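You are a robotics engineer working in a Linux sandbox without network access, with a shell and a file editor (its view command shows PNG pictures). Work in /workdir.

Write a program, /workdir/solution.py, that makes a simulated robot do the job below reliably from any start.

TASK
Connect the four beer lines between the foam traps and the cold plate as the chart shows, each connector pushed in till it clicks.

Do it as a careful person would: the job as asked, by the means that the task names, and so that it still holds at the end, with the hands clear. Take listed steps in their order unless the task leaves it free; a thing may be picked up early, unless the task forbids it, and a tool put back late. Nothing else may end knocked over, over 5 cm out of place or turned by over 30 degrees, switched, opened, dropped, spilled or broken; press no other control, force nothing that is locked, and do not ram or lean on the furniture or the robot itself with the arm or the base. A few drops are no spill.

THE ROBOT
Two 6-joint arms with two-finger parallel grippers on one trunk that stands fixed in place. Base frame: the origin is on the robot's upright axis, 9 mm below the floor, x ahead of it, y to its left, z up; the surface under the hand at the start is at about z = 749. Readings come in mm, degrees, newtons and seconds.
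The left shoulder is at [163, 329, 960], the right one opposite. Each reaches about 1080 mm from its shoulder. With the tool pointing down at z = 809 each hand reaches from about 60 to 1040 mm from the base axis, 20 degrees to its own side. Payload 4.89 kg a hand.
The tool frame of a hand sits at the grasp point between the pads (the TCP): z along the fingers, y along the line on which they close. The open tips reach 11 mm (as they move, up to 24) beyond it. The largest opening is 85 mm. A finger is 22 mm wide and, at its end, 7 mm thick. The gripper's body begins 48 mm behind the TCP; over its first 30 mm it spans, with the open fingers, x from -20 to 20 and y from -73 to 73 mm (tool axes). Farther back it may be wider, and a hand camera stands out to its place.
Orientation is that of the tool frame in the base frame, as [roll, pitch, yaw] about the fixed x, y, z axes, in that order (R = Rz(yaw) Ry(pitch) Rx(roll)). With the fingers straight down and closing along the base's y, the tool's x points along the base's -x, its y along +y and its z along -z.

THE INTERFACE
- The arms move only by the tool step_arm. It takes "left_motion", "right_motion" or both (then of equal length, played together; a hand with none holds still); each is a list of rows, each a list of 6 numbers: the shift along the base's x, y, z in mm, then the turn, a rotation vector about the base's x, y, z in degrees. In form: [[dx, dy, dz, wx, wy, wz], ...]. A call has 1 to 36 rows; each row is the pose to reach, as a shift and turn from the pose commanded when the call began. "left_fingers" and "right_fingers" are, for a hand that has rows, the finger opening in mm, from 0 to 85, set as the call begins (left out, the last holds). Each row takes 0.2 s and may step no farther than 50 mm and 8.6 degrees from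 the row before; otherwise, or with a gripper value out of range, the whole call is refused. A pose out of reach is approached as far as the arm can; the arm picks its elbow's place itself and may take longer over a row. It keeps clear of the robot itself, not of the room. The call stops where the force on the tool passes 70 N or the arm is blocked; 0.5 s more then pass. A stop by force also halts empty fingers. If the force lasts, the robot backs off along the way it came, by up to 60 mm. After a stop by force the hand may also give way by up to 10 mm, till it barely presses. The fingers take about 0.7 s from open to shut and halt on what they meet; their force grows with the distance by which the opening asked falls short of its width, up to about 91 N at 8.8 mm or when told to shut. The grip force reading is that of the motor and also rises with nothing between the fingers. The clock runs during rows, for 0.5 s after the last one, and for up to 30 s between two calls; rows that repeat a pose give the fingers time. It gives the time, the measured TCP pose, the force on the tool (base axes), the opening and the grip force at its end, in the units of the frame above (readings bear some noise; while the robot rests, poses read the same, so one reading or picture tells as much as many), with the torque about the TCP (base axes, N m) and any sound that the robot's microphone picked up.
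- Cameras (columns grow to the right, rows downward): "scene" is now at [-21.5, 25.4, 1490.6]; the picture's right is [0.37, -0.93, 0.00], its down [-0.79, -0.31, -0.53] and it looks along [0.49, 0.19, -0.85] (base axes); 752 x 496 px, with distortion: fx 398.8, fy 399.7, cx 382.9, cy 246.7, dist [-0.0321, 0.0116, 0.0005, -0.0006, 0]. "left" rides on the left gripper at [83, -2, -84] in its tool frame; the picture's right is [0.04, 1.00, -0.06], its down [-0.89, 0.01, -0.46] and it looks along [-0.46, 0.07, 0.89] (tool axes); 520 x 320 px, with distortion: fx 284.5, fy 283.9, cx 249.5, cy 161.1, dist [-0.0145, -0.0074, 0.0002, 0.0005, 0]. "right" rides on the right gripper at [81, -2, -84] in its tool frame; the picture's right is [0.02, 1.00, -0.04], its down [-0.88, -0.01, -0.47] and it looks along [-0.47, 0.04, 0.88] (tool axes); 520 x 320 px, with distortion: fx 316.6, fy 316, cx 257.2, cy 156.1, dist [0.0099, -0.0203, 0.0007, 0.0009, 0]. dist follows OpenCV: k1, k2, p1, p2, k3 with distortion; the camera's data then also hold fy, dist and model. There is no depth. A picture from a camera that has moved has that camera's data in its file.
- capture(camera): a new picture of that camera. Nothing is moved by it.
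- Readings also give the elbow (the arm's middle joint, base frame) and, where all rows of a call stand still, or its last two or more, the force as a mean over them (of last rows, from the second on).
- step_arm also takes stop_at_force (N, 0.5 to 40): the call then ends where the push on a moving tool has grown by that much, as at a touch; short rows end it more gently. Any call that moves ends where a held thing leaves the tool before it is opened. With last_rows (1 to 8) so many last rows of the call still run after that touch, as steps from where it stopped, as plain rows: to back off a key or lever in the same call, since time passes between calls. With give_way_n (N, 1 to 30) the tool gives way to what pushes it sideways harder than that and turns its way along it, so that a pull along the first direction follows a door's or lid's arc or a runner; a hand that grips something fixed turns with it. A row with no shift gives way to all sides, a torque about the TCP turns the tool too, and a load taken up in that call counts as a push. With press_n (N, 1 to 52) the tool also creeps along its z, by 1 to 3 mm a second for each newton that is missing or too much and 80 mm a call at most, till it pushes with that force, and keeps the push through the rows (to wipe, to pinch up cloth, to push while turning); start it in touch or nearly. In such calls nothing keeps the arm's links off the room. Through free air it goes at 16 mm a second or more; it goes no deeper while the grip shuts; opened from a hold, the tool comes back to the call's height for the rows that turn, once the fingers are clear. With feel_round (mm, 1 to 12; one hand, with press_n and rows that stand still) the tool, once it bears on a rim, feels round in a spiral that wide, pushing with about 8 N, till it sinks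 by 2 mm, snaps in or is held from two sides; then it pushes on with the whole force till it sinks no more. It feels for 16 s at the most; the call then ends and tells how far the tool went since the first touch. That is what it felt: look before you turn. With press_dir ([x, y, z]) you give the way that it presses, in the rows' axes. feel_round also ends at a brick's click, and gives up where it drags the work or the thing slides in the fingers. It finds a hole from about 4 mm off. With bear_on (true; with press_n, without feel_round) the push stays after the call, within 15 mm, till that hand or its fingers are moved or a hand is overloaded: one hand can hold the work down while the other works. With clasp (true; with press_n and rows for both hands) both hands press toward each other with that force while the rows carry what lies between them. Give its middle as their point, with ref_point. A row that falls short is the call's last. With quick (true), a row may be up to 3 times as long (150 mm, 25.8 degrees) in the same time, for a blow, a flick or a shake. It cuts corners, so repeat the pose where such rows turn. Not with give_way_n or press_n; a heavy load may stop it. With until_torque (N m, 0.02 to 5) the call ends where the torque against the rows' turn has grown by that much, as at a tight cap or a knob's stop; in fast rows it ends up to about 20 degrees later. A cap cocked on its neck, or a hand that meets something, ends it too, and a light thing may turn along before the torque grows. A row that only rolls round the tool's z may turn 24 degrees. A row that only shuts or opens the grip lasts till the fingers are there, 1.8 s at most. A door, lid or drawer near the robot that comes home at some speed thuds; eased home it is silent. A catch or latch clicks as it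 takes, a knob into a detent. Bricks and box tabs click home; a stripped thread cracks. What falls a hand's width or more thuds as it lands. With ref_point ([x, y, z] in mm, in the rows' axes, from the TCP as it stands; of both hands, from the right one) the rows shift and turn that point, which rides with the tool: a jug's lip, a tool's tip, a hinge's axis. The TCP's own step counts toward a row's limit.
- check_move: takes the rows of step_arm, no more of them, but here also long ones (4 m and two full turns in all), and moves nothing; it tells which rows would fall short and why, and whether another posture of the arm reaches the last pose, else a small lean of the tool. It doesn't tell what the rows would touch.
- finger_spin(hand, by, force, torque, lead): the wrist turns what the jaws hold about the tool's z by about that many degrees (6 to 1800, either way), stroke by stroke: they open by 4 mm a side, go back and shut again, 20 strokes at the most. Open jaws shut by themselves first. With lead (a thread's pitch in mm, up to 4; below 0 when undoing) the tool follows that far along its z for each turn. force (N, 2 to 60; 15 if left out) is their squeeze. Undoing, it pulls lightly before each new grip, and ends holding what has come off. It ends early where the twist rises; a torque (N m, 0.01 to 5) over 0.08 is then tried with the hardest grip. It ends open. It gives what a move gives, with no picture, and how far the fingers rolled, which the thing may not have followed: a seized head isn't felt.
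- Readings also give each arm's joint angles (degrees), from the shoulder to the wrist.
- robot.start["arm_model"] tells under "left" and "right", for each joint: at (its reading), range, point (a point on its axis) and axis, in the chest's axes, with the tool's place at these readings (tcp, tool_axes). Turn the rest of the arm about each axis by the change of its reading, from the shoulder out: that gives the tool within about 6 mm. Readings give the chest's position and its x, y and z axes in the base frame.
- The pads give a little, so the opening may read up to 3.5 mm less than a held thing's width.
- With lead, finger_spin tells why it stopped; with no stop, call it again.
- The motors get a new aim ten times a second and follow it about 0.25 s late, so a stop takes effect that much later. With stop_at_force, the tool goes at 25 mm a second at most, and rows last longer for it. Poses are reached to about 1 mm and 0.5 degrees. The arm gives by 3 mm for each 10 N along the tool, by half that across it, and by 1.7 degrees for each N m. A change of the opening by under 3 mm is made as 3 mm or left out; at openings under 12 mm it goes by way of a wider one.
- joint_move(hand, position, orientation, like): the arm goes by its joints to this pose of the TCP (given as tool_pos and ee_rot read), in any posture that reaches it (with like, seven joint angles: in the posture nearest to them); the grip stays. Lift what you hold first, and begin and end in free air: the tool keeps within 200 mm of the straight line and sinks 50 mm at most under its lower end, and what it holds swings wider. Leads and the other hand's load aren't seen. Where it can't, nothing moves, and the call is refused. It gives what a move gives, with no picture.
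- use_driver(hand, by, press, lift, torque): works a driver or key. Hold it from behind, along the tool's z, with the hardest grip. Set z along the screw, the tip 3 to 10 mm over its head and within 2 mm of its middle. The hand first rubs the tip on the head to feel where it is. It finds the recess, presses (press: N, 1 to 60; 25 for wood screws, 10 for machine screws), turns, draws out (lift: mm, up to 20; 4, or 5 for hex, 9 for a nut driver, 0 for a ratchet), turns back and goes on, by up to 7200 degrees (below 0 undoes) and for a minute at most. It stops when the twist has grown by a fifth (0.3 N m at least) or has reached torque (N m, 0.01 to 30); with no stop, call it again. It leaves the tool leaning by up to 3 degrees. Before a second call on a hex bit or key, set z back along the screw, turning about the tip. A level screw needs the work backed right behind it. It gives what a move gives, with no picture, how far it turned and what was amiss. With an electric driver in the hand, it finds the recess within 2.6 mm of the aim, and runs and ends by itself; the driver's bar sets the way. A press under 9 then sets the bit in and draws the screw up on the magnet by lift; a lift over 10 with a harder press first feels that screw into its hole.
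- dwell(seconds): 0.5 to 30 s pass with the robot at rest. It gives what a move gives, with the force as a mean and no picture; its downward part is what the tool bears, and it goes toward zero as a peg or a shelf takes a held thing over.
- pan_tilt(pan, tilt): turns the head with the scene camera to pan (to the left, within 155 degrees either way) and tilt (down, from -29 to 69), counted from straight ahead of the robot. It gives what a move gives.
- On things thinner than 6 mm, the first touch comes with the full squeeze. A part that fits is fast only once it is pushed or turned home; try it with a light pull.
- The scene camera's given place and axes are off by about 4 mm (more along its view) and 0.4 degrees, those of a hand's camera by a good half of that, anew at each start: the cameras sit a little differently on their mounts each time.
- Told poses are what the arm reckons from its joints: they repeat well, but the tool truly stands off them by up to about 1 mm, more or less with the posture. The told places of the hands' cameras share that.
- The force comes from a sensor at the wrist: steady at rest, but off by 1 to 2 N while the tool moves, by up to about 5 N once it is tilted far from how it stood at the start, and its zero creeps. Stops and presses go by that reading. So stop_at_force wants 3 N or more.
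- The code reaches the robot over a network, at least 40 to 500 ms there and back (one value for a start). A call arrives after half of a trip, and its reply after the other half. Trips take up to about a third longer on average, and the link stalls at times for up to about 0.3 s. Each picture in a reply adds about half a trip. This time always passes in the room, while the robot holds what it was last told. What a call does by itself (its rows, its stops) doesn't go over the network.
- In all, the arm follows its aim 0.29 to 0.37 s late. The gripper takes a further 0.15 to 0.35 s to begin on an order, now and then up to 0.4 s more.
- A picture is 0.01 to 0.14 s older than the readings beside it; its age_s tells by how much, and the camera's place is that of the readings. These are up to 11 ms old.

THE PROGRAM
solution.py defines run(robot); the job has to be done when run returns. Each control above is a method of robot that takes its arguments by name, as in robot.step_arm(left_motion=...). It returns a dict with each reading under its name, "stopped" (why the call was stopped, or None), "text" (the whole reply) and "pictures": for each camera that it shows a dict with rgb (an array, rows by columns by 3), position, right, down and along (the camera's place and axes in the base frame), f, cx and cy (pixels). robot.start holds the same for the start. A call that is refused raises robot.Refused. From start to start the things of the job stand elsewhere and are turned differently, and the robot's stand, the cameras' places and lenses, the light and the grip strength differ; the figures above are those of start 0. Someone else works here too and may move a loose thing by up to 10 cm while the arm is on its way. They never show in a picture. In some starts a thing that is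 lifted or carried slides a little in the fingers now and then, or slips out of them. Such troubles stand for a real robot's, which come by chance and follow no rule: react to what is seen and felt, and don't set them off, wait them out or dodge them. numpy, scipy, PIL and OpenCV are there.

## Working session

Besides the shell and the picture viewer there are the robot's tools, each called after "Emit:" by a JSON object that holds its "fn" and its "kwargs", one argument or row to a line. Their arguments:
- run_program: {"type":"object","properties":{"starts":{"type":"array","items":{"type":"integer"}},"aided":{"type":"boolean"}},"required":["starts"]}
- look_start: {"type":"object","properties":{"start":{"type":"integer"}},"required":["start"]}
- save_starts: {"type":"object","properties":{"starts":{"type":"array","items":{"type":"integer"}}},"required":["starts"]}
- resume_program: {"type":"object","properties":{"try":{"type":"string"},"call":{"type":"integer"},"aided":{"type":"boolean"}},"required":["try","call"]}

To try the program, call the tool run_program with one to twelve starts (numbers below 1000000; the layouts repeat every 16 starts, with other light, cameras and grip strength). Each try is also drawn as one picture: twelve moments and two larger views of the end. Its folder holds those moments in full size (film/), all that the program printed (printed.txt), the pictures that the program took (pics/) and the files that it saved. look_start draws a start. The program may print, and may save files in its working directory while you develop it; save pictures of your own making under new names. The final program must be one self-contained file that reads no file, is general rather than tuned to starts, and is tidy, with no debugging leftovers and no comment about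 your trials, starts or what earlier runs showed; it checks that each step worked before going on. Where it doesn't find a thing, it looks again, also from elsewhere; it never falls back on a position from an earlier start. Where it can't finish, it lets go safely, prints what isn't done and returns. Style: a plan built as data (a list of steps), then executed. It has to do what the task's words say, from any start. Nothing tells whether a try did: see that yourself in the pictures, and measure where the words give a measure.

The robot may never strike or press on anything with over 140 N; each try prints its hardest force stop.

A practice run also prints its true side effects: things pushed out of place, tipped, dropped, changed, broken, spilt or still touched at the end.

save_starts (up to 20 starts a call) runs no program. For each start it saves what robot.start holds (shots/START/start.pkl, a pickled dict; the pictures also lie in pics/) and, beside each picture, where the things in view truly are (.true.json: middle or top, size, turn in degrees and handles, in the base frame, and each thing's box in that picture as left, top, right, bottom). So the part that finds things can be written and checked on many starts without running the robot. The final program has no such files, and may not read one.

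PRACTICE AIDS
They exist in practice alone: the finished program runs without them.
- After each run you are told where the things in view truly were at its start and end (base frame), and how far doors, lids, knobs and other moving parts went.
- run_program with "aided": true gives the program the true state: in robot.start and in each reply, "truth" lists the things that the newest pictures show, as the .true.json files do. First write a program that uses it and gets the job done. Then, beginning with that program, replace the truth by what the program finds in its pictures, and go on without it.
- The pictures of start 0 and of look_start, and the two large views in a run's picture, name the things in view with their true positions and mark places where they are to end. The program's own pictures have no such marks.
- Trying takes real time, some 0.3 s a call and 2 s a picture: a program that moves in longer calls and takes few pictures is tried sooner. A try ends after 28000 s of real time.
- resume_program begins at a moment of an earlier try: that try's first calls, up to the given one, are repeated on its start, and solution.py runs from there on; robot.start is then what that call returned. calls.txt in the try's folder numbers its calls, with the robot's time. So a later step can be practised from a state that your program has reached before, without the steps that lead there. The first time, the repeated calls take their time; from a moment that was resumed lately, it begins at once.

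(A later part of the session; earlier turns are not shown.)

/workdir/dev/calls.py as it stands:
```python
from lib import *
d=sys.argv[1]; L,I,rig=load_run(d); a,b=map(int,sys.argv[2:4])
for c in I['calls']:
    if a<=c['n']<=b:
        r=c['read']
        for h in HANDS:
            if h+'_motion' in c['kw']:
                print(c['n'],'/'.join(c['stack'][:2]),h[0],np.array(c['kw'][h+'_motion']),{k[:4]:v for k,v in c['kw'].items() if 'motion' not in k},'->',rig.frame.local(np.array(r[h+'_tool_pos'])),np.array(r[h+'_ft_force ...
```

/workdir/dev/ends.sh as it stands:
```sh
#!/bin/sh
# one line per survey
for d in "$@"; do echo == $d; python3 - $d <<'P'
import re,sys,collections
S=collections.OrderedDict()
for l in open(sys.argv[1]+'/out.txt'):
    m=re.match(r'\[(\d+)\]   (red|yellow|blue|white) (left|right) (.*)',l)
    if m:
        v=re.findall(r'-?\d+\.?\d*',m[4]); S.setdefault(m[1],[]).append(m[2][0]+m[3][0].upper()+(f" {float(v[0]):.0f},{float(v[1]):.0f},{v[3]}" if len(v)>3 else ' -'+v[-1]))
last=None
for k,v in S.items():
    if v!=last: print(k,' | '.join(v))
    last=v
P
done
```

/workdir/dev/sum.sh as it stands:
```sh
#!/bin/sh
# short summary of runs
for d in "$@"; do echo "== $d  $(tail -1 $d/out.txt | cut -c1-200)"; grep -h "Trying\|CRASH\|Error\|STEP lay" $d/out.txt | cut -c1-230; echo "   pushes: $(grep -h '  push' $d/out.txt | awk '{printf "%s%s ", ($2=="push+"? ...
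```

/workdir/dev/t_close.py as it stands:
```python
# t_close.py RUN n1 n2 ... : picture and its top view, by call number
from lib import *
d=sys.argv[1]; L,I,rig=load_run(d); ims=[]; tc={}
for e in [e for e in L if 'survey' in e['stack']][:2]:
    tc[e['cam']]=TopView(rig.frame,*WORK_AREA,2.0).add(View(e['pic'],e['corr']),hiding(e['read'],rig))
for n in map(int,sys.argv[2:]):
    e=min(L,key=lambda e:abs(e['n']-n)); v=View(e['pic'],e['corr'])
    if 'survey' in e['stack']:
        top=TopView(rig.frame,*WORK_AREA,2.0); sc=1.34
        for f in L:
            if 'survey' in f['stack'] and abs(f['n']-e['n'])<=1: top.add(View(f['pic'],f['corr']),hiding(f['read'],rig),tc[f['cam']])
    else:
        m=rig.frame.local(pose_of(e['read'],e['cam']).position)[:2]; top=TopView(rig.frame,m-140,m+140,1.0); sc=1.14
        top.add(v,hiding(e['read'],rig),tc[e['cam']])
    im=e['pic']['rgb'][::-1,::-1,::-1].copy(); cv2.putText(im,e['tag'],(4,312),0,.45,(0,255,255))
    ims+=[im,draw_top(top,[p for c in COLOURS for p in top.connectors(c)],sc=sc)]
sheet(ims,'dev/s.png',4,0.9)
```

Emit:
{"fn": "run_program", "kwargs": {
  "starts": [6,8,16,9,12,14,15,26],
  "aided": true
}}

```text
start 6: the program ran to its end; ended at 471 s after 319 calls; force stops 0; side effects: none; picture: runs/014_start6/film.png
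truly, at the start (base frame, mm): 
truly, at the end (base frame, mm):

start 8: the program ran to its end; ended at 947 s after 634 calls; force stops 0; side effects: none; picture: runs/014_start8/film.png
truly, at the start (base frame, mm): red beer line middle [424.0, 174.0, 736.0]; red connector middle [413.0, 418.0, 739.0], turned 0.0 degrees; red connector middle [426.0, -52.0, 742.0], turned 8.0 degrees; yellow beer line middle [323.0, 260.0, 735.0]; yellow connector middle [310.0, 503.0, 739.0], turned 171.0 degrees; yellow connector middle [395.0, 29.0, 739.0], turned 17.0 degrees; blue beer line middle [368.0, 179.0, 737.0]; blue connector middle [344.0, 415.0, 739.0], turned 18.0 degrees; blue connector middle [306.0, -55.0, 739.0], turned 151.0 degrees; white beer line middle [249.0, 174.0, 735.0]; white connector middle [236.0, -70.0, 739.0], turned -6.0 degrees; line chart middle [686.0, 168.0, 873.0], turned -90.0 degrees; whisky box middle [399.0, -200.0, 749.0], turned -90.0 degrees; whisky box middle [329.0, -201.0, 749.0], turned -87.0 degrees
truly, at the end (base frame, mm): red beer line middle [336.0, 241.0, 759.0]; red connector middle [430.0, 389.0, 770.0], turned 90.0 degrees; red connector middle [436.0, 80.0, 770.0], turned 95.0 degrees; yellow beer line middle [324.0, 254.0, 758.0]; yellow connector middle [431.0, 340.0, 770.0], turned -89.0 degrees; yellow connector middle [435.0, 129.0, 770.0], turned -93.0 degrees; blue beer line middle [331.0, 131.0, 751.0]; blue connector middle [432.0, 291.0, 770.0], turned -96.0 degrees; blue connector middle [438.0, -18.0, 770.0], turned -82.0 degrees; white beer line middle [314.0, 125.0, 755.0]; white connector middle [433.0, 242.0, 770.0], turned 91.0 degrees; white connector middle [437.0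, 31.0, 771.0], turned 92.0 degrees; whisky box middle [329.0, -201.0, 749.0], turned -87.0 degrees; whisky box middle [399.0, -200.0, 749.0], turned -90.0 degrees; whisky box middle [259.0, -203.0, 749.0], turned -89.0 degrees; shortbread box middle [479.0, -250.0, 750.0], turned -91.0 degrees
truly, parts that move: brown carton left top flap turns from 90 (shut) to 0 (open) degrees: 0 at the start, 0 to 0 on the way, 0 at the end

start 16: the program ran to its end; ended at 459 s after 324 calls; force stops 0; side effects: none; picture: runs/014_start16/film.png
truly, at the start (base frame, mm): red beer line middle [408.0, 241.0, 753.0]; red connector middle [380.0, 486.0, 757.0], turned -175.0 degrees; red connector middle [425.0, -5.0, 757.0], turned 179.0 degrees; yellow beer line middle [277.0, 203.0, 753.0]; yellow connector middle [287.0, 446.0, 757.0], turned -16.0 degrees; yellow connector middle [281.0, -43.0, 757.0], turned 178.0 degrees; blue beer line middle [459.0, 283.0, 753.0]; blue connector middle [464.0, 529.0, 757.0], turned 174.0 degrees; blue connector middle [484.0, 40.0, 757.0], turned -162.0 degrees; white beer line middle [329.0, 306.0, 753.0]; white connector middle [333.0, 552.0, 757.0], turned 180.0 degrees; white connector middle [325.0, 60.0, 757.0], turned -4.0 degrees; whisky box middle [384.0, -131.0, 766.0], turned -87.0 degrees; whisky box middle [460.0, -117.0, 766.0], turned -91.0 degrees; whisky box middle [318.0, -151.0, 766.0], turned -83.0 degrees; shortbread box middle [537.0, -122.0, 766.0], turned -87.0 degrees
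truly, at the end (base frame, mm): red beer line middle [385.0, 296.0, 770.0]; red connector middle [485.0, 461.0, 789.0], turned 119.0 degrees; red connector middle [491.0, 151.0, 789.0], turned -58.0 degrees; yellow beer line middle [369.0, 293.0, 771.0]; yellow connector middle [486.0, 411.0, 789.0], turned 89.0 degrees; yellow connector middle [490.0, 201.0, 788.0], turned -75.0 degrees; blue beer line middle [386.0, 199.0, 769.0]; blue connector middle [487.0, 362.0, 789.0], turned 97.0 degrees; blue connector middle [492.0, 53.0, 789.0], turned 91.0 degrees; white beer line middle [370.0, 193.0, 769.0]; white connector middle [488.0, 312.0, 789.0], turned 95.0 degrees; white connector middle [492.0, 102.0, 789.0], turned 44.0 degrees; whisky box middle [460.0, -117.0, 766.0], turned -91.0 degrees; whisky box middle [384.0, -131.0, 766.0], turned -87.0 degrees; shortbread box middle [537.0, -122.0, 766.0], turned -87.0 degrees; whisky box middle [318.0, -151.0, 766.0], turned -83.0 degrees

start 9: the program ran to its end; ended at 805 s after 455 calls; force stops 0; side effects: none; picture: runs/014_start9/film.png
truly, at the start (base frame, mm): red beer line middle [760.0, 45.0, 753.0]; red connector middle [800.0, 286.0, 755.0], turned -8.0 degrees; red connector middle [739.0, -197.0, 755.0], turned 180.0 degrees; yellow beer line middle [718.0, 81.0, 751.0]; yellow connector middle [730.0, 321.0, 755.0], turned -1.0 degrees; yellow connector middle [648.0, -153.0, 755.0], turned 156.0 degrees; blue beer line middle [833.0, 28.0, 751.0]; blue connector middle [910.0, 261.0, 755.0], turned 159.0 degrees; blue connector middle [793.0, -210.0, 755.0], turned -173.0 degrees; white beer line middle [792.0, 79.0, 751.0]; white connector middle [870.0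, 309.0, 755.0], turned 167.0 degrees; white connector middle [688.0, -143.0, 755.0], turned -33.0 degrees; whisky box middle [631.0, -348.0, 765.0], turned -103.0 degrees; whisky box middle [706.0, -309.0, 765.0], turned -97.0 degrees; whisky box middle [777.0, -336.0, 765.0], turned -98.0 degrees; shortbread box middle [862.0, -314.0, 765.0], turned -92.0 degrees
truly, at the end (base frame, mm): red beer line middle [790.0, 108.0, 765.0]; red connector middle [906.0, 254.0, 785.0], turned -99.0 degrees; red connector middle [862.0, -50.0, 785.0], turned -94.0 degrees; yellow beer line middle [764.0, 106.0, 767.0]; yellow connector middle [900.0, 207.0, 785.0], turned -170.0 degrees; yellow connector middle [869.0, -3.0, 785.0], turned -89.0 degrees; blue beer line middle [768.0, 18.0, 765.0]; blue connector middle [892.0, 160.0, 785.0], turned 86.0 degrees; blue connector middle [847.0, -144.0, 785.0], turned 75.0 degrees; white beer line middle [752.0, 104.0, 757.0]; white connector middle [820.0, 290.0, 755.0], turned 83.0 degrees; white connector middle [687.0, -130.0, 756.0], turned 60.0 degrees; whisky box middle [706.0, -309.0, 765.0], turned -97.0 degrees; shortbread box middle [862.0, -314.0, 765.0], turned -92.0 degrees; whisky box middle [777.0, -336.0, 765.0], turned -98.0 degrees; whisky box middle [631.0, -348.0, 765.0], turned -103.0 degrees

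start 12: the program ran to its end; ended at 568 s after 405 calls; force stops 0; side effects: none; picture: runs/014_start12/film.png
truly, at the start (base frame, mm): red beer line middle [500.0, 132.0, 734.0]; red connector middle [530.0, 374.0, 738.0], turned 167.0 degrees; red connector middle [516.0, -109.0, 738.0], turned -178.0 degrees; yellow beer line middle [386.0, 165.0, 734.0]; yellow connector middle [319.0, 397.0, 738.0], turned -132.0 degrees; yellow connector middle [401.0, -78.0, 738.0], turned 180.0 degrees; blue beer line middle [448.0, 166.0, 734.0]; blue connector middle [485.0, 408.0, 738.0], turned 173.0 degrees; blue connector middle [421.0, -74.0, 738.0], turned 171.0 degrees; white beer line middle [442.0, 216.0, 736.0]; white connector middle [416.0, 460.0, 738.0], turned 8.0 degrees; white connector middle [467.0, -27.0, 738.0], turned -172.0 degrees; whisky box middle [431.0, -194.0, 749.0], turned -88.0 degrees; whisky box middle [496.0, -216.0, 749.0], turned -89.0 degrees; whisky box middle [361.0, -195.0, 749.0], turned -90.0 degrees; shortbread box middle [592.0, -226.0, 750.0], turned -101.0 degrees
truly, at the end (base frame, mm): red beer line middle [441.0, 222.0, 750.0]; red connector middle [537.0, 394.0, 769.0], turned 99.0 degrees; red connector middle [542.0, 87.0, 769.0], turned -87.0 degrees; yellow beer line middle [428.0, 210.0, 758.0]; yellow connector middle [538.0, 346.0, 769.0], turned 97.0 degrees; yellow connector middle [541.0, 134.0, 769.0], turned 71.0 degrees; blue beer line middle [437.0, 149.0, 752.0]; blue connector middle [539.0, 298.0, 769.0], turned 112.0 degrees; blue connector middle [543.0, -10.0, 769.0], turned -18.0 degrees; white beer line middle [424.0, 162.0, 752.0]; white connector middle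 [539.0, 251.0, 769.0], turned -92.0 degrees; white connector middle [542.0, 39.0, 768.0], turned -82.0 degrees; whisky box middle [431.0, -194.0, 749.0], turned -88.0 degrees; whisky box middle [361.0, -195.0, 749.0], turned -90.0 degrees; whisky box middle [496.0, -216.0, 749.0], turned -89.0 degrees; shortbread box middle [592.0, -226.0, 750.0], turned -101.0 degrees

start 14: the program ran to its end; ended at 514 s after 325 calls; force stops 0; side effects: none; picture: runs/014_start14/film.png
truly, at the start (base frame, mm): red beer line middle [810.0, 168.0, 747.0]; red connector middle [796.0, 415.0, 751.0], turned 179.0 degrees; red connector middle [849.0, -75.0, 751.0], turned -169.0 degrees; yellow beer line middle [675.0, 207.0, 747.0]; yellow connector middle [685.0, 452.0, 751.0], turned -176.0 degrees; yellow connector middle [623.0, -33.0, 751.0], turned 161.0 degrees; blue beer line middle [806.0, 150.0, 749.0]; blue connector middle [859.0, 390.0, 751.0], turned 159.0 degrees; blue connector middle [782.0, -95.0, 751.0], turned -2.0 degrees; white beer line middle [738.0, 164.0, 747.0]; white connector middle [757.0, 408.0, 751.0], turned 180.0 degrees; white connector middle [698.0, -79.0, 751.0], turned -23.0 degrees; whisky box middle [658.0, -237.0, 762.0], turned -94.0 degrees; whisky box middle [728.0, -241.0, 762.0], turned -92.0 degrees; whisky box middle [798.0, -245.0, 762.0], turned -95.0 degrees; brown carton left bottom flap middle [686.0, -418.0, 751.0], turned to 0.0 degrees (shut 90.0, open 0.0)
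truly, at the end (base frame, mm): red beer line middle [765.0, 177.0, 761.0]; red connector middle [873.0, 341.0, 783.0], turned -101.0 degrees; red connector middle [855.0, 33.0, 783.0], turned -92.0 degrees; yellow beer line middle [742.0, 183.0, 766.0]; yellow connector middle [869.0, 292.0, 783.0], turned 165.0 degrees; yellow connector middle [858.0, 82.0, 783.0], turned 57.0 degrees; blue beer line middle [757.0, 85.0, 770.0]; blue connector middle [867.0, 242.0, 783.0], turned 89.0 degrees; blue connector middle [850.0, -67.0, 783.0], turned 89.0 degrees; white beer line middle [746.0, 122.0, 762.0]; white connector middle [865.0, 192.0, 783.0], turned 108.0 degrees; white connector middle [852.0, -17.0, 783.0], turned 38.0 degrees; whisky box middle [728.0, -241.0, 762.0], turned -92.0 degrees; whisky box middle [658.0, -237.0, 762.0], turned -94.0 degrees; whisky box middle [798.0, -245.0, 762.0], turned -95.0 degrees; shortbread box middle [899.0, -210.0, 761.0], turned -120.0 degrees
truly, parts that move: brown carton left bottom flap turns from 90 (shut) to 0 (open) degrees: 0 at the start, 0 to 0 on the way, 0 at the end

start 15: the program ran to its end; ended at 1139 s after 648 calls; force stops 1, the hardest at 76 N; side effects: none; picture: runs/014_start15/film.png
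truly, at the start (base frame, mm): red beer line middle [365.0, 208.0, 745.0]; red connector middle [430.0, 442.0, 749.0], turned 158.0 degrees; red connector middle [370.0, -28.0, 749.0], turned 18.0 degrees; yellow beer line middle [316.0, 226.0, 745.0]; yellow connector middle [327.0, 470.0, 749.0], turned 180.0 degrees; yellow connector middle [317.0, -19.0, 749.0], turned -3.0 degrees; blue beer line middle [487.0, 176.0, 747.0]; blue connector middle [491.0, 421.0, 749.0], turned 0.0 degrees; blue connector middle [495.0, -67.0, 749.0], turned -176.0 degrees; white beer line middle [466.0, 282.0, 750.0]; white connector middle [438.0, 527.0, 749.0], turned 9.0 degrees; white connector middle [500.0, 38.0, 749.0], turned -172.0 degrees; line chart middle [782.0, 172.0, 868.0], turned -73.0 degrees; tweed purse middle [668.0, -141.0, 753.0]; shortbread box middle [563.0, -200.0, 758.0], turned -88.0 degrees; whisky box middle [495.0, -221.0, 758.0], turned -87.0 degrees
truly, at the end (base frame, mm): red beer line middle [419.0, 232.0, 762.0]; red connector middle [525.0, 386.0, 779.0], turned -104.0 degrees; red connector middle [527.0, 79.0, 779.0], turned -39.0 degrees; yellow beer line middle [412.0, 237.0, 768.0]; yellow connector middle [525.0, 339.0, 779.0], turned -88.0 degrees; yellow connector middle [527.0, 126.0, 780.0], turned -83.0 degrees; blue beer line middle [424.0, 130.0, 760.0]; blue connector middle [525.0, 291.0, 779.0], turned -91.0 degrees; blue connector middle [528.0, -15.0, 779.0], turned -88.0 degrees; white beer line middle [407.0, 137.0, 764.0]; white connector middle [525.0, 244.0, 779.0], turned -90.0 degrees; white connector middle [527.0, 32.0, 779.0], turned -91.0 degrees; whisky box middle [357.0, -174.0, 758.0], turned -93.0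 degrees; whisky box middle [418.0, -213.0, 758.0], turned -90.0 degrees; whisky box middle [495.0, -221.0, 758.0], turned -87.0 degrees; shortbread box middle [563.0, -200.0, 758.0], turned -88.0 degrees

start 26: the program ran to its end; ended at 624 s after 438 calls; force stops 0; side effects: none; picture: runs/014_start26/film.png
truly, at the start (base frame, mm): red beer line middle [457.0, 234.0, 739.0]; red connector middle [480.0, 475.0, 743.0], turned 0.0 degrees; red connector middle [420.0, -7.0, 743.0], turned -8.0 degrees; yellow beer line middle [297.0, 236.0, 721.0]; yellow connector middle [354.0, 464.0, 745.0], turned -38.0 degrees; yellow connector middle [312.0, -1.0, 743.0], turned -167.0 degrees; blue beer line middle [480.0, 249.0, 743.0]; blue connector middle [520.0, 489.0, 743.0], turned 19.0 degrees; blue connector middle [438.0, 8.0, 743.0], turned 175.0 degrees; white beer line middle [503.0, 204.0, 741.0]; white connector middle [461.0, 442.0, 744.0], turned 51.0 degrees; white connector middle [494.0, -41.0, 743.0], turned 172.0 degrees; shortbread box middle [555.0, -148.0, 755.0], turned -116.0 degrees; whisky box middle [463.0, -179.0, 753.0], turned -98.0 degrees; whisky box middle [397.0, -134.0, 753.0], turned -88.0 degrees; tweed purse middle [688.0, -170.0, 747.0]
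truly, at the end (base frame, mm): red beer line middle [452.0, 253.0, 757.0]; red connector middle [575.0, 401.0, 775.0], turned -131.0 degrees; red connector middle [538.0, 94.0, 775.0], turned -18.0 degrees; yellow beer line middle [443.0, 226.0, 759.0]; yellow connector middle [569.0, 352.0, 775.0], turned 91.0 degrees; yellow connector middle [543.0, 143.0, 775.0], turned 76.0 degrees; blue beer line middle [446.0, 171.0, 756.0]; blue connector middle [563.0, 302.0, 775.0], turned 89.0 degrees; blue connector middle [527.0, -5.0, 775.0], turned 82.0 degrees; white beer line middle [439.0, 172.0, 755.0]; white connector middle [557.0, 253.0, 776.0], turned -41.0 degrees; white connector middle [532.0, 44.0, 775.0], turned -93.0 degrees; whisky box middle [397.0, -134.0, 753.0], turned -88.0 degrees; shortbread box middle [555.0, -148.0, 755.0], turned -116.0 degrees; whisky box middle [463.0, -179.0, 753.0], turned -98.0 degrees; whisky box middle [318.0, -220.0, 753.0], turned -60.0 degrees
```

```bash
cd /workdir && dev/sum.sh runs/014* | cut -c1-180 | uniq -f1
```

```text
== runs/014_start12  [405] All four lines are connected as the chart shows.
[66] STEP lay the red line's connector for ALE in the clear
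[142] Trying again: could not take the blue line's connector for PORTER: the fingers stand 30 mm apart, 3 mm above their place
[211] Trying again: could not take the yellow line's connector for socket 1: there is no room for the fingers
[224] Trying again: could not take the blue line's connector for PORTER: there is no room for the fingers
[240] Trying again: could not take the yellow line's connector for socket 1: there is no room for the fingers
[253] Trying again: could not take the blue line's connector for PORTER: there is no room for the fingers
[265] STEP lay the yellow line's connector for socket 1 in the clear
[340] STEP lay the blue line's connector for PORTER in the clear
   pushes: - +- +- +S - +- +- +S - +- +- +S - +S - +- +S - +- +S - +- +S - +- +- +S 
== runs/014_start14  [325] All four lines are connected as the chart shows.
[77] STEP lay the red line's connector for socket 2 in the clear
[194] STEP lay the blue line's connector for PORTER in the clear
   pushes: S S S S S S S S 
== runs/014_start15  [648] All four lines are connected as the chart shows.
[124] Trying again: could not push home the white line's connector for socket 3: the white line's connector for socket 3 has slipped; the fingers are 0 mm apart
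[233] Trying again: could not push home the blue line's connector for socket 4: the blue line's connector for socket 4 has slipped; the fingers are 0 mm apart
[419] Trying again: could not push home the yellow line's connector for PALE: the yellow line's connector for PALE has slipped; the fingers are 0 mm apart
[429] Trying again: the left hand did not arrive (None)
[445] STEP lay the yellow line's connector for PALE in the clear
[446] Trying again: could not lay the yellow line's connector for PALE in the clear: the line does not come along (stopped in row 2 (left hand): the force on the tool changed by as
[595] Trying again: could not push home the yellow line's connector for socket 1: the yellow line's connector for socket 1 has slipped; the fingers are 0 mm apart
[609] STEP lay the yellow line's connector for socket 1 in the clear
   pushes: - +- +S - +- +- +- +- +- +- +- +- +- +- +- +- - - - +S - +S - +- +- +- +- +- +- +- +- +- +- +- +- - +S - +S - +S - - - +- +- +- +- +- +- +- +- +- +- +- +- +- +- +- +- +-
== runs/014_start16  [324] All four lines are connected as the chart shows.
[66] STEP lay the blue line's connector for PORTER in the clear
[84] STEP lay the blue line's connector for socket 4 in the clear
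[259] STEP lay the yellow line's connector for PALE in the clear
   pushes: S S S - +- +S - +S S S S 
== runs/014_start26  [438] All four lines are connected as the chart shows.
[165] Trying again: could not push home the yellow line's connector for PALE: it does not click
[248] STEP lay the white line's connector for CIDER in the clear
[324] STEP lay the blue line's connector for socket 4 in the clear
   pushes: - - - - - - - - - - - - - S S - +- +S - +S S S S S 
== runs/014_start6  [319] All four lines are connected as the chart shows.
[66] STEP lay the blue line's connector for socket 4 in the clear
[248] Trying again: could not carry the yellow line to its sockets: the line does not come along (stopped in row 19 (left hand): the force on the tool changed by as much as was ask
   pushes: S S S S S S S S 
== runs/014_start8  [634] All four lines are connected as the chart shows.
[71] STEP lay the red line's connector for socket 2 in the clear
[89] STEP lay the red line's connector for ALE in the clear
[175] Trying again: could not carry the red line to its sockets: the line does not come along (stopped in row 3 (right hand): the force on the tool changed by as much as was asked;
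[200] STEP lay the yellow line's connector for PALE in the clear
[239] STEP lay the yellow line's connector for socket 1 in the clear
[261] STEP lay the red line's connector for socket 2 in the clear
[449] Trying again: could not push home the red line's connector for socket 2: it does not click
[554] STEP lay the white line's connector for CIDER in the clear
   pushes: - +- +- +S - +- +- +S - - - +- +- +S - - - - - - - - - - - - - +- +- +- +- +- +- +- +- +- +- +- +- +- +- +- +- +- +- +- +- +- +- +- +- +- +- +- +- +- +- +- +- +- +- +- +
== runs/014_start9  [455] Stopped: could not connect the lines: there were too many tries. Not connected: the white line's connector for CIDER, the white line's connector for socke
[66] STEP lay the blue line's connector for PORTER in the clear
[292] Trying again: could not push home the white line's connector for CIDER: the white line's connector for CIDER has slipped; the fingers are 0 mm apart
[316] STEP lay the white line's connector for CIDER in the clear
[411] Trying again: could not lay the white line's connector for CIDER in the clear: the white line's connector for CIDER has slipped; the fingers are 0 mm apart
[425] STEP lay the white line's connector for CIDER in the clear
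[439] Trying again: could not take the white line's connector for CIDER: it is not there
   pushes: S S S S - +- +- +- +- +- +- +- +- +- +- +- +- S S 
```

```bash
cd /workdir && cat > dev/o.sh <<'E'
#!/bin/sh
# o.sh RUN a b : compact log between two calls
awk -F'[][]' -v a=$2 -v b=$3 '$2>=a && $2<=b' runs/$1/out.txt | grep -v "^\[[0-9]*\]   \(red\|yellow\|blue\|white\)" | sed "s/array//g; s/line's connector for//; s/  */ /g; s/\.0,/,/g; s/\.0]/]/g" | cut -c1-190
E
chmod +x dev/o.sh; dev/o.sh 014_start9 252 292; echo; dev/o.sh 014_start15 62 124;  echo; dev/o.sh 014_start26 60 110 | grep -v plan
```

```text
[252] STEP take the white socket 3
[255] close (([ 690.4, -142.9, 755.3]), ([ 1. , -0.9, 0. ]), 0, 1.43) (11, 29.6, 0.3) [([848, 314, 755], 90), ([689, -143, 755], 90)]
[262] took -0.2 15.2 [ 0.7 0.1 -0.2] [ 0.1 0.7 -0. 0.3 -0.3 0. ]
[263] STEP carry the white line to its sockets
[267] STEP push home the white CIDER
[269] held [860.2 117. 785.5] [([861, 117, 785], 97), ([817, -90, 830], 91)] [0.9 0.6 1.2]
[273] push 2.4 3.9 [-1. 0.5 -0.2] [] [ 4.1 0.1 -0.3]
[274] push+ 6.2 [-23. 4.1 0.6] []
[275] push+ 10.7 [-24.5 4.3 -4.3] []
[276] push+ 18.8 [-21.5 3.6 -6.8] []
[277] push+ 19.9 [-53.1 10. -0.7] []
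[278] push+ 19.9 [-56.2 10.5 -0.1] []
[278] regrip
[279] push+ 19.1 [-0.3 0.9 0.7] []
[283] push+ 20.0 [-9.9 4. 2. ] []
[284] push+ 20.2 [-43.3 10.6 8.5] []
[285] push+ 20.2 [-45.8 8.4 8.5] []
[286] push+ 20.2 [-54.9 10.8 7.6] []
[287] push+ 20.2 [-50.9 10.1 5.6] []
[288] push+ 20.1 [-20.4 1.5 -0.7] []
[292] Trying again: could not push home the white CIDER: the white line's connector for CIDER has slipped; the fingers are 0 mm apart

[62] close (([437.9, 528.8, 748.7]), ([-0.2, 4.1, 0. ]), 0, 1.39) (31, 29.6, 2.7) [([438, 527, 749], 90), ([500, 38, 749], 93)]
[66] took 0.4 15.2 [0.8 0.6 0.2] [ 0.5 0.1 0.4 -0.1 0.1 0. ]
[67] STEP take the white socket 3
[70] close (([499.6, 39. , 748.7]), ([-0.4, -1.8, 0. ]), 0, 1.39) (11, 21.6, 2.2) [([439, 527, 749], 90), ([500, 38, 749], 93)]
[74] took -0.2 15.2 [ 0.2 -0.1 0.4] [ 0.1 0.4 0. -0.2 0.2 -0.3]
[75] STEP carry the white line to its sockets
[79] STEP push home the white CIDER
[81] held [499.2 243.4 778.6] [([497, 244, 779], 90), ([489, 31, 825], 93)] [ 1.2 0.3 -0.2]
[87] push 9.7 15.6 [ 0.7 0.6 -3.6] [] [15.9 0.1 -0.8]
[88] push+ 18.3 [-20.1 1.3 0.2] []
[89] push+ 21.6 [-30.4 2.7 2.4] ['snap']
[90] pull 0.8 [ 5.5 -0.6 -4.2] ['snap']
[96] STEP push home the white socket 3
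[98] held [500.9 30.5 778.4] [([525, 244, 779], 91), ([502, 31, 779], 93)] [ 0. -0.3 0.2]
[104] push 3.6 4.7 [-2. 0.2 0.1] [] [ 4.9 -0.3 -0.5]
[105] push+ 5.5 [-24.7 -1.8 0.5] []
[106] push+ 8.8 [-26.6 -1.6 -2.5] []
[107] push+ 16.2 [-25.3 -0.9 -4.4] []
[108] push+ 20.6 [-39.7 -3.1 -3.5] []
[109] push+ 20.7 [-53.2 -1.4 0.4] []
[109] regrip
[110] push+ 20.7 [-9.2 0.4 -5.7] []
[114] push+ 21.5 [-17.7 -0.5 4. ] []
[115] push+ 21.6 [-35.7 -1.5 5.2] []
[116] push+ 21.6 [-46.9 -4. 7.4] []
[117] push+ 21.5 [-54. -0.7 6.1] []
[118] push+ 21.6 [-54. -0.7 5.9] []
[119] push+ 21.5 [-26.9 1.1 -1.5] []
[124] Trying again: could not push home the white socket 3: the white line's connector for socket 3 has slipped; the fingers are 0 mm apart

[62] STEP take the yellow PALE
[65] close (([354.2, 465.9, 743.5]), ([2.6, 3.8, 0. ]), -2, 1.44) (11, 29.6, 1.0) [([354, 464, 745], 95), ([312, -1, 743], 91)]
[69] took 0.2 15.6 [-0.4 0.5 -0.2] [-0. -0.2 0.5 -0.1 0.1 -0.4]
[70] STEP take the yellow socket 1
[73] close (([311.4, -0.1, 743.5]), ([ 1. , -2.9, 0. ]), -1, 1.52) (11, 29.6, 0.2) [([353, 464, 745], 95), ([311, -1, 743], 91)]
[77] took 0.1 15.6 [ 0.2 -1.1 0.8] [0.9 0.1 0.1 0.1 0.1 0.1]
[78] STEP carry the yellow line to its sockets
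[82] STEP push home the yellow PALE
[84] held [544.1 354.1 775.6] [([542, 355, 777], 95), ([507, 148, 820], 91)] [ 0.2 0.1 -0.4]
[87] push 4.6 4.8 [-1. -0.2 -0.5] [] [ 4.9 -0.1 -0.4]
[94] push 4.4 4.6 [-0.7 -0.5 -0.1] [] [ 4.8 -0.1 0.1]
[101] push 5.4 5.6 [-0.9 -0.6 -1. ] [] [ 5.7 -0.2 -0.6]
[108] push 5.0 5.0 [-0.3 -0.1 -0.1] [] [ 5.1 0.1 -0.3]
```

```bash
cd /workdir && dev/o.sh 014_start26 110 225 | grep -v "plan\|STEP\|took"; echo; dev/o.sh 014_start8 275 500 | grep -v "plan\|STEP\|took\|push+"; grep -h "held" runs/014_start15/out.txt | cut -c1-130
```

```text
[113] push 5.1 5.3 [-1.6 -0.6 -0.2] [] [ 5.4 -0.3 0.3]
[120] push 5.4 5.7 [ 0.3 0.3 -1. ] [] [ 5.8 -0.3 -0.3]
[126] push 7.0 7.1 [-0.6 -0.6 -0.7] [] [ 7.4 0.1 -0.6]
[132] push 6.2 6.4 [-2.6 -0.7 -0.7] [] [ 6.7 -0.3 -0.4]
[136] push 6.5 6.6 [-3. -0.7 0.2] [] [ 6.7 -0.3 -0.6]
[143] push 6.8 6.9 [-0.7 -0.7 -0.5] [] [ 7. -0.1 -0.5]
[150] push 7.0 7.1 [-0.3 -0.5 -0.4] [] [ 7.2 -0.6 -0.2]
[157] push 7.0 7.0 [-0.6 -0.7 -0.4] [] [ 7.2 0.1 -0.6]
[164] push 8.4 8.6 [-1. 0. -2.4] [] [ 8.7 -0.1 -0.8]
[165] Trying again: could not push home the yellow PALE: it does not click
[167] lay [-202.8 220.7 28.3] [ 35.9 -18.5 0. -0. -0. 8.1]
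[173] lay [-180.7 -221.7 26.5] [46.2 -8.1 0. -0. -0. -3.8]
[188] close (([387.9, 456.4, 743.5]), ([1.8, 1.8, 0. ]), 0, 1.45) (11, 29.6, 0.2) [([388, 456, 743], 90), ([356, -10, 743], 90)]
[197] close (([356.3, -9.1, 743.5]), ([ 0.8, -2.1, 0. ]), 0, 1.45) (11, 29.6, 0.2) [([387, 457, 743], 90), ([356, -10, 743], 90)]
[208] held [544.2 354.9 775.4] [([544, 355, 775], 90), ([507, 149, 819], 90)] [ 0.7 -0.5 -0.4]
[214] push 6.6 16.4 [-0.7 0.2 -0.9] ['snap'] [16.6 -0. -0.2]
[215] pull 0.3 [ 5.6 -1.2 -1.4] ['snap']
[223] held [520.1 147.2 775.4] [([569, 352, 775], 91), ([520, 147, 775], 90)] [ 0.2 -0.3 -0.2]

[275] close (([395.8, 398. , 738.8]), ([0., 2., 0.]), 0, 1.31) (16, 29.6, 2.0) [([396, 399, 740], 93), ([354, -70, 742], 99)]
[286] close (([353.8, -69.2, 738.8]), ([ 1.1, -1.3, 0. ]), 0, 1.51) (11, 21.6, 1.9) [([396, 399, 740], 93), ([354, -70, 742], 99)]
[297] held [404.9 388.9 769.5] [([405, 389, 770], 93), ([398, 80, 819], 100)] [-0.2 0.5 0.9]
[302] push 2.8 2.8 [-1.6 0.2 0.1] [] [ 3.1 -0.2 0.2]
[306] push 2.6 2.5 [-1.2 0.1 0.6] [] [ 2.6 -0.9 -0.3]
[313] push 6.4 11.7 [-0.6 -0.3 0.6] [] [11.9 0.2 0.1]
[317] pull 0.2 [ 5.1 0.4 -3.1] ['snap']
[325] held [410.1 80.3 770.9] [([430, 389, 770], 92), ([411, 80, 774], 100)] [ 0.3 -0.5 1.4]
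[331] push 2.4 2.3 [-1.8 -1.2 0.8] [] [ 2.5 0.3 -0.2]
[338] push 2.3 2.3 [-1.4 0.2 0.5] [] [ 2.3 0.6 -0.4]
[345] push 2.4 2.4 [-1.1 -0.3 0.3] [] [ 2.5 0. -0.3]
[351] push 2.1 2.2 [-1.4 -0.3 0.9] [] [2.3 0.2 0.6]
[358] push 2.0 2.0 [-1.2 -0.2 0.7] [] [ 2.1 0. -0.2]
[363] push 2.2 2.1 [-1.5 -0.1 0.6] [] [2.2 0. 0. ]
[370] push 2.7 2.8 [-1.2 0.1 0.8] [] [ 2.9 0.5 -0.5]
[377] push 2.2 2.2 [-1.6 -1.1 0.9] [] [2.4 0.3 0.4]
[384] push 2.3 2.3 [-1.3 -0.5 0.4] [] [ 2.4 -0.5 0.2]
[391] push 2.5 2.4 [-1.2 -0.9 0.6] [] [2.6 0.2 0. ]
[395] push 2.6 2.6 [-1.2 0. 1.3] [] [ 2.8 0.2 -0.7]
[399] push 2.2 2.2 [-1. -0.2 -0.6] [] [ 2.3 -0.4 -0.5]
[406] push 4.9 7.2 [-2.1 2.2 0.4] [] [ 7.5 -0.1 -0.6]
[413] rock 8.5 [-19.5 -1.6 12. ] []
[420] rock 8.7 [-19.4 -1. 13.2] []
[427] rock 9.3 [-21.7 -3.8 13.1] []
[434] rock 12.1 [-17. 2.7 -4.5] []
[441] rock 12.4 [-23.2 2.9 -1.6] []
[448] rock 12.4 [-23.1 4.1 -3.1] []
[449] Trying again: could not push home the red socket 2: it does not click
[451] lay [ -84.8 -101. 26.8] [ 11.3 145.5 0. 0. 0. -10. ]
[463] close (([354.1, 39.2, 738.8]), ([ 0.5, -0. , 0. ]), 1, 1.52) (11, 29.6, 0.2) [([430, 389, 770], 91), ([356, 38, 739], 91)]
[475] held [409.8 79.7 770.4] [([430, 389, 770], 91), ([413, 80, 771], 90)] [ 0.2 -0.1 1. ]
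[478] push 2.8 9.4 [-2.1 -1.1 0.2] [] [ 9.6 -0.3 0. ]
[481] pull 0.3 [ 5.8 1.8 -3.2] ['snap']
[492] close (([308.5, 429.1, 738.8]), ([-0.8, 1.6, 0. ]), -1, 1.48) (11, 29.6, 1.6) [([309, 429, 739], 90), ([358, -35, 740], 92)]
[81]   held [499.2 243.4 778.6] [([497.0, 244.0, 779.0], 90), ([489.0, 31.0, 825.0], 93)] [ 1.2  0.3 -0.2]
[98]   held [500.9  30.5 778.4] [([525.0, 244.0, 779.0], 91), ([502.0, 31.0, 779.0], 93)] [ 0.  -0.3  0.2]
[144]   held [500.1  31.4 778.6] [([525.0, 244.0, 779.0], 91), ([501.0, 31.0, 781.0], 89)] [ 0.4 -0.2  0.4]
[194]   held [499.  290.3 778.8] [([501.0, 290.0, 780.0], 90), ([490.0, -17.0, 824.0], 93)] [0.4 0.1 0.6]
[207]   held [501.4 -17.4 778.6] [([525.0, 291.0, 779.0], 91), ([503.0, -17.0, 779.0], 93)] [0.  0.4 0.1]
[253]   held [501.3 -16.8 778.6] [([525.0, 291.0, 779.0], 91), ([503.0, -17.0, 779.0], 90)] [ 0.4 -0.2  0.3]
[292]   held [497.9 384.9 778.5] [([499.0, 385.0, 779.0], 90), ([490.0, 79.0, 824.0], 90)] [1.  0.3 0.7]
[308]   held [501.4  78.8 778.6] [([525.0, 386.0, 779.0], 91), ([502.0, 79.0, 779.0], 90)] [ 0.  -0.2  0.3]
[348]   held [498.5 337.9 779.5] [([499.0, 338.0, 780.0], 93), ([487.0, 127.0, 825.0], 90)] [0.9 0.6 1.5]
[480]   held [498.7 338.  778.8] [([499.0, 338.0, 779.0], 91), ([486.0, 126.0, 826.0], 97)] [1.3 0.6 1.1]
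[494]   held [500.8 126.5 778.9] [([525.0, 339.0, 779.0], 91), ([499.0, 126.0, 781.0], 97)] [ 0.8 -0.8 -0.2]
[634]   held [500.4 126.7 778.2] [([525.0, 339.0, 779.0], 91), ([498.0, 127.0, 780.0], 85)] [ 1.1 -1.3  0.3]
```

```bash
cd /workdir && python3 dev/calls.py runs/014_start6 245 249; echo; python3 dev/calls.py runs/014_start8 171 177; echo; python3 dev/calls.py runs/014_start15 425 430; python3 dev/calls.py runs/014_start15 443 447; python3 dev/calls.py runs/014_start15 0 700 200 | grep -B2 "70 N\|76" | grep -B2 "stopped.*\(70\|76\)" | cut -c1-330; dev/ends.sh runs/014_start{8,9}; python3 dev/t_close.py runs/014_start8 151 166; cp dev/s.png dev/s2.png;  python3 dev/t_close.py runs/014_start9 242 308 402 418 436 439; python3 -c "
import cv2,numpy as np
cv2.imwrite('dev/s.png',np.vstack([cv2.imread('dev/s2.png'),cv2.imread('dev/s.png')]))"
```

```text
245 haul/lift l [  6.9 -12.2  75.2   0.    0.    0. ] {'stop': 16} -> [-205.8  315.6  101.8] [ 0.3 -0.5 -0.2] 15.2  
245 haul/lift r [-0.2 14.  75.8  0.   0.   0. ] {'stop': 16} -> [-253.8 -120.3  103.1] [-0.8  0.4 -0.9] 15.2  
248 haul/carry l [ 153.  -151.2    0.8    3.3    6.3 -115. ] {'stop': 16} -> [-30.1 156.1 103.3] [-0.5  1.2 -0.4] 15.6  stopped in row 19 (left hand):
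248 haul/carry r [192.3  62.    0.8  -0.    0.   93.6] {'stop': 16} -> [-59.3 -73.3 103.4] [ 0.1 -0.6 -0.7] 15.6  stopped in row 19 (left hand):
249 haul/lift l [0. 0. 0. 0. 0. 0.] {'stop': 16} -> [-29.9 156.2 103.3] [-1.9  0.7 -0.9] 15.6  

171 close_on/take r [ -0.6  -3.9 -15.6  -0.1   0.2  -0.1] {'stop': 7} -> [ -73.3 -227.5   27.5] [ 0.   1.7 -0.3] 29.6  
172 close_on/take r [ 0.  0.  0.  0.  0. -0.] {'righ': 0.0} -> [ -73.4 -227.6   27.5] [ 0.1  1.6 -0.3] 15.6  
173 close_on/take r [0. 0. 0. 0. 0. 0.] {} -> [ -73.4 -227.6   27.5] [-0.3  1.6 -0.3] 15.6  
175 haul/lift l [ 0.   0.  74.4  0.   0.   0. ] {'stop': 16} -> [-62.2 221.1  66.1] [0.1 0.3 0.8] 15.6  stopped in row 3 (right hand):
175 haul/lift r [ 8.  11.5 74.7  0.   0.   0. ] {'stop': 16} -> [ -65.9 -217.1   59.7] [  0.5   0.8 -12.6] 15.6  stopped in row 3 (right hand):
176 haul/lift l [ 0.   0.  16.1  0.   0.   0. ] {'stop': 16} -> [-61.7 221.3  82.3] [-0.5  0.4  0. ] 15.6  

425 lay_down/free_hands r [  0.    0.  -54.3   0.    0.    0. ] {'stop': 8} -> [-179.1 -196.3   28.6] [ 0.8 -0.4 -0.3] 14.8  
426 set_fingers/rise r [0. 0. 0. 0. 0. 0.] {'righ': 29.6} -> [-179.2 -196.3   28.5] [ 1.   0.2 -0.6] 29.2  
427 rise/lay_down r [-0.1  3.4 97.   0.   0.   0. ] {} -> [-179.2 -193.7  125.7] [ 0.9 -0.7 -0.6] 29.2  
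429 travel/park l [-57.4  14.9 182.4  -0.4  28.9  -0.2] {'left': 30.0} -> [-105.   166.   288.4] [0.1 1.1 1. ] 30.0  
443 close_on/take l [  2.9   0.6 -15.3  -0.1  -0.2  -0. ] {'stop': 7} -> [-62.3 152.4  27.1] [0.7 0.7 2.2] 21.2  
444 close_on/take l [0. 0. 0. 0. 0. 0.] {'left': 3.5} -> [-62.4 152.2  27.1] [0.6 0.6 2. ] 4.8  
445 close_on/take l [0. 0. 0. 0. 0. 0.] {} -> [-62.5 152.2  27.1] [0.8 0.6 2.1] 4.8  
446 haul/lift l [-13.7  -2.7  86.8   0.    0.    0. ] {'stop': 16} -> [-66.6 151.3  38.7] [ 6.8  0.3 -0.1] 4.8  stopped in row 2 (left hand): 
447 haul/lift l [ 0.  0. 76.  0.  0.  0.] {'stop': 16} -> [-69.7 151.4 114.1] [0.6 0.7 0.2] 4.8  
390 rock/push l [ 2.5 -0.1 -1.6 -0.   6.   0. ] {} -> [-13.  154.   60.8] [-20.3   1.7  -2.3] 14.8  
391 press/rock l [ 0.6  0.2 -0.3  0.   0.   0. ] {} -> [-13.  154.   60.9] [-23.1   0.9  -1.5] 14.8  
392 rock/push l [ 1.8 -0.3  0.4 -0.   6.  -0. ] {} -> [-11.3 154.1  61.7] [-1.5  1.   0.4] 14.8  stopped in row 3 (left hand): the force on the tool passed its limit at 76 N (the readings are from after the stop); the commanded pose is now the measured one
== runs/014_start8
59 rL -28,231,90 | rR -22,-236,-117 | yL -130,318,80 | yR -54,-153,-74 | bL -96,229,107 | bR -144,-236,-120 | wL -186,235,90 | wR -216,-251,-94
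82 rL -25,205,84 | rR -71,-258,-116 | yL -130,318,80 | yR -54,-153,-74 | bL -96,229,107 | bR -144,-236,-120 | wL -186,234,90 | wR -216,-251,-95
100 rL -67,227,102 | rR -74,-234,-125 | yL -130,318,80 | yR -54,-153,-74 | bL -100,230,105 | bR -144,-236,-119 | wL -186,235,90 | wR -216,-251,-94
155 rL -61,226,103 | rR -74,-232,-127 | yL -130,318,80 | yR -53,-152,-66 | wL -186,235,89 | wR -216,-251,-94
193 rL -65,239,103 | rR -66,-221,-126 | yL -131,318,81 | yR -48,-150,-65 | wL -186,235,90 | wR -216,-251,-94
211 rL -64,239,103 | rR -65,-223,-128 | yL -145,254,77 | yR -21,-179,-44 | wL -186,234,90 | wR -216,-251,-94
230 rL -64,238,103 | rR -65,-223,-130 | yL -110,245,67 | yR -21,-180,-44 | wL -186,234,90 | wR -216,-251,-94
251 rL -47,228,87 | rR -52,-242,-57 | yL -134,244,88 | yR -65,-215,-38 | wL -186,234,90 | wR -216,-251,-94
272 rL -46,211,81 | rR -98,-252,-65 | yL -133,244,89 | yR -98,-221,-43 | wL -186,234,90 | wR -216,-251,-94
460 rR -95,-145,-31 | yL -132,244,88 | yR -94,-219,-40 | wL -186,235,90 | wR -216,-251,-93
489 yL -132,244,88 | yR -94,-218,-41 | wL -186,235,90 | wR -216,-251,-94
547 wL -186,234,90 | wR -216,-251,-95
565 wL -134,232,76 | wR -219,-246,-96
== runs/014_start9
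59 rL -122,214,91 | rR -110,-268,-81 | yL -196,238,103 | yR -207,-238,-107 | bL -14,202,86 | bR -55,-273,-84 | wL -57,247,84 | wR -168,-223,-108
74 rL -122,214,91 | rR -111,-268,-81 | yL -196,238,102 | yR -207,-238,-107 | bL -14,203,86 | bR -55,-273,-84 | wL -78,249,90 | wR -168,-223,-108
89 rL -123,214,91 | rR -111,-268,-82 | yL -197,238,102 | yR -207,-238,-107 | bL -14,203,85 | bR -55,-273,-84 | wL -78,249,90 | wR -168,-223,-108
104 rL -122,214,91 | rR -111,-268,-82 | yL -196,238,103 | yR -207,-238,-107 | bL -15,206,84 | bR -56,-273,-85 | wL -78,249,90 | wR -168,-223,-108
119 rL -123,214,91 | rR -111,-268,-81 | yL -196,238,102 | yR -207,-238,-107 | bL -17,206,77 | bR -61,-274,-88 | wL -78,249,90 | wR -168,-223,-108
137 rL -123,214,91 | rR -111,-268,-81 | yL -196,238,102 | yR -207,-238,-107 | bL -155,240,96 | bR -59,-236,-76 | wL -78,249,90 | wR -168,-223,-108
190 rL -122,214,90 | rR -111,-268,-82 | yL -196,238,102 | yR -207,-238,-107 | wL -78,249,90 | wR -168,-223,-108
242 yL -196,238,103 | yR -207,-238,-107 | wL -78,249,90 | wR -168,-223,-109
308 yL -193,239,90 | yR -204,-246,-95 | wL -21,226,77 | wR -153,-239,-103
327 yL -193,239,89 | yR -209,-247,-94 | wL -48,183,-34 | wR -182,-220,-106
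348 yL -192,239,89 | yR -209,-247,-94 | wL -74,199,-18 | wR -180,-216,-104
400 wL -73,198,-18 | wR -173,-217,-102
418 wL -79,212,-5 | wR -172,-210,-102
436 wL -105,223,0 | wR -171,-209,-104
444 wL -105,223,1 | wR -171,-210,-104
452 wL -105,223,0 | wR -171,-210,-104
```

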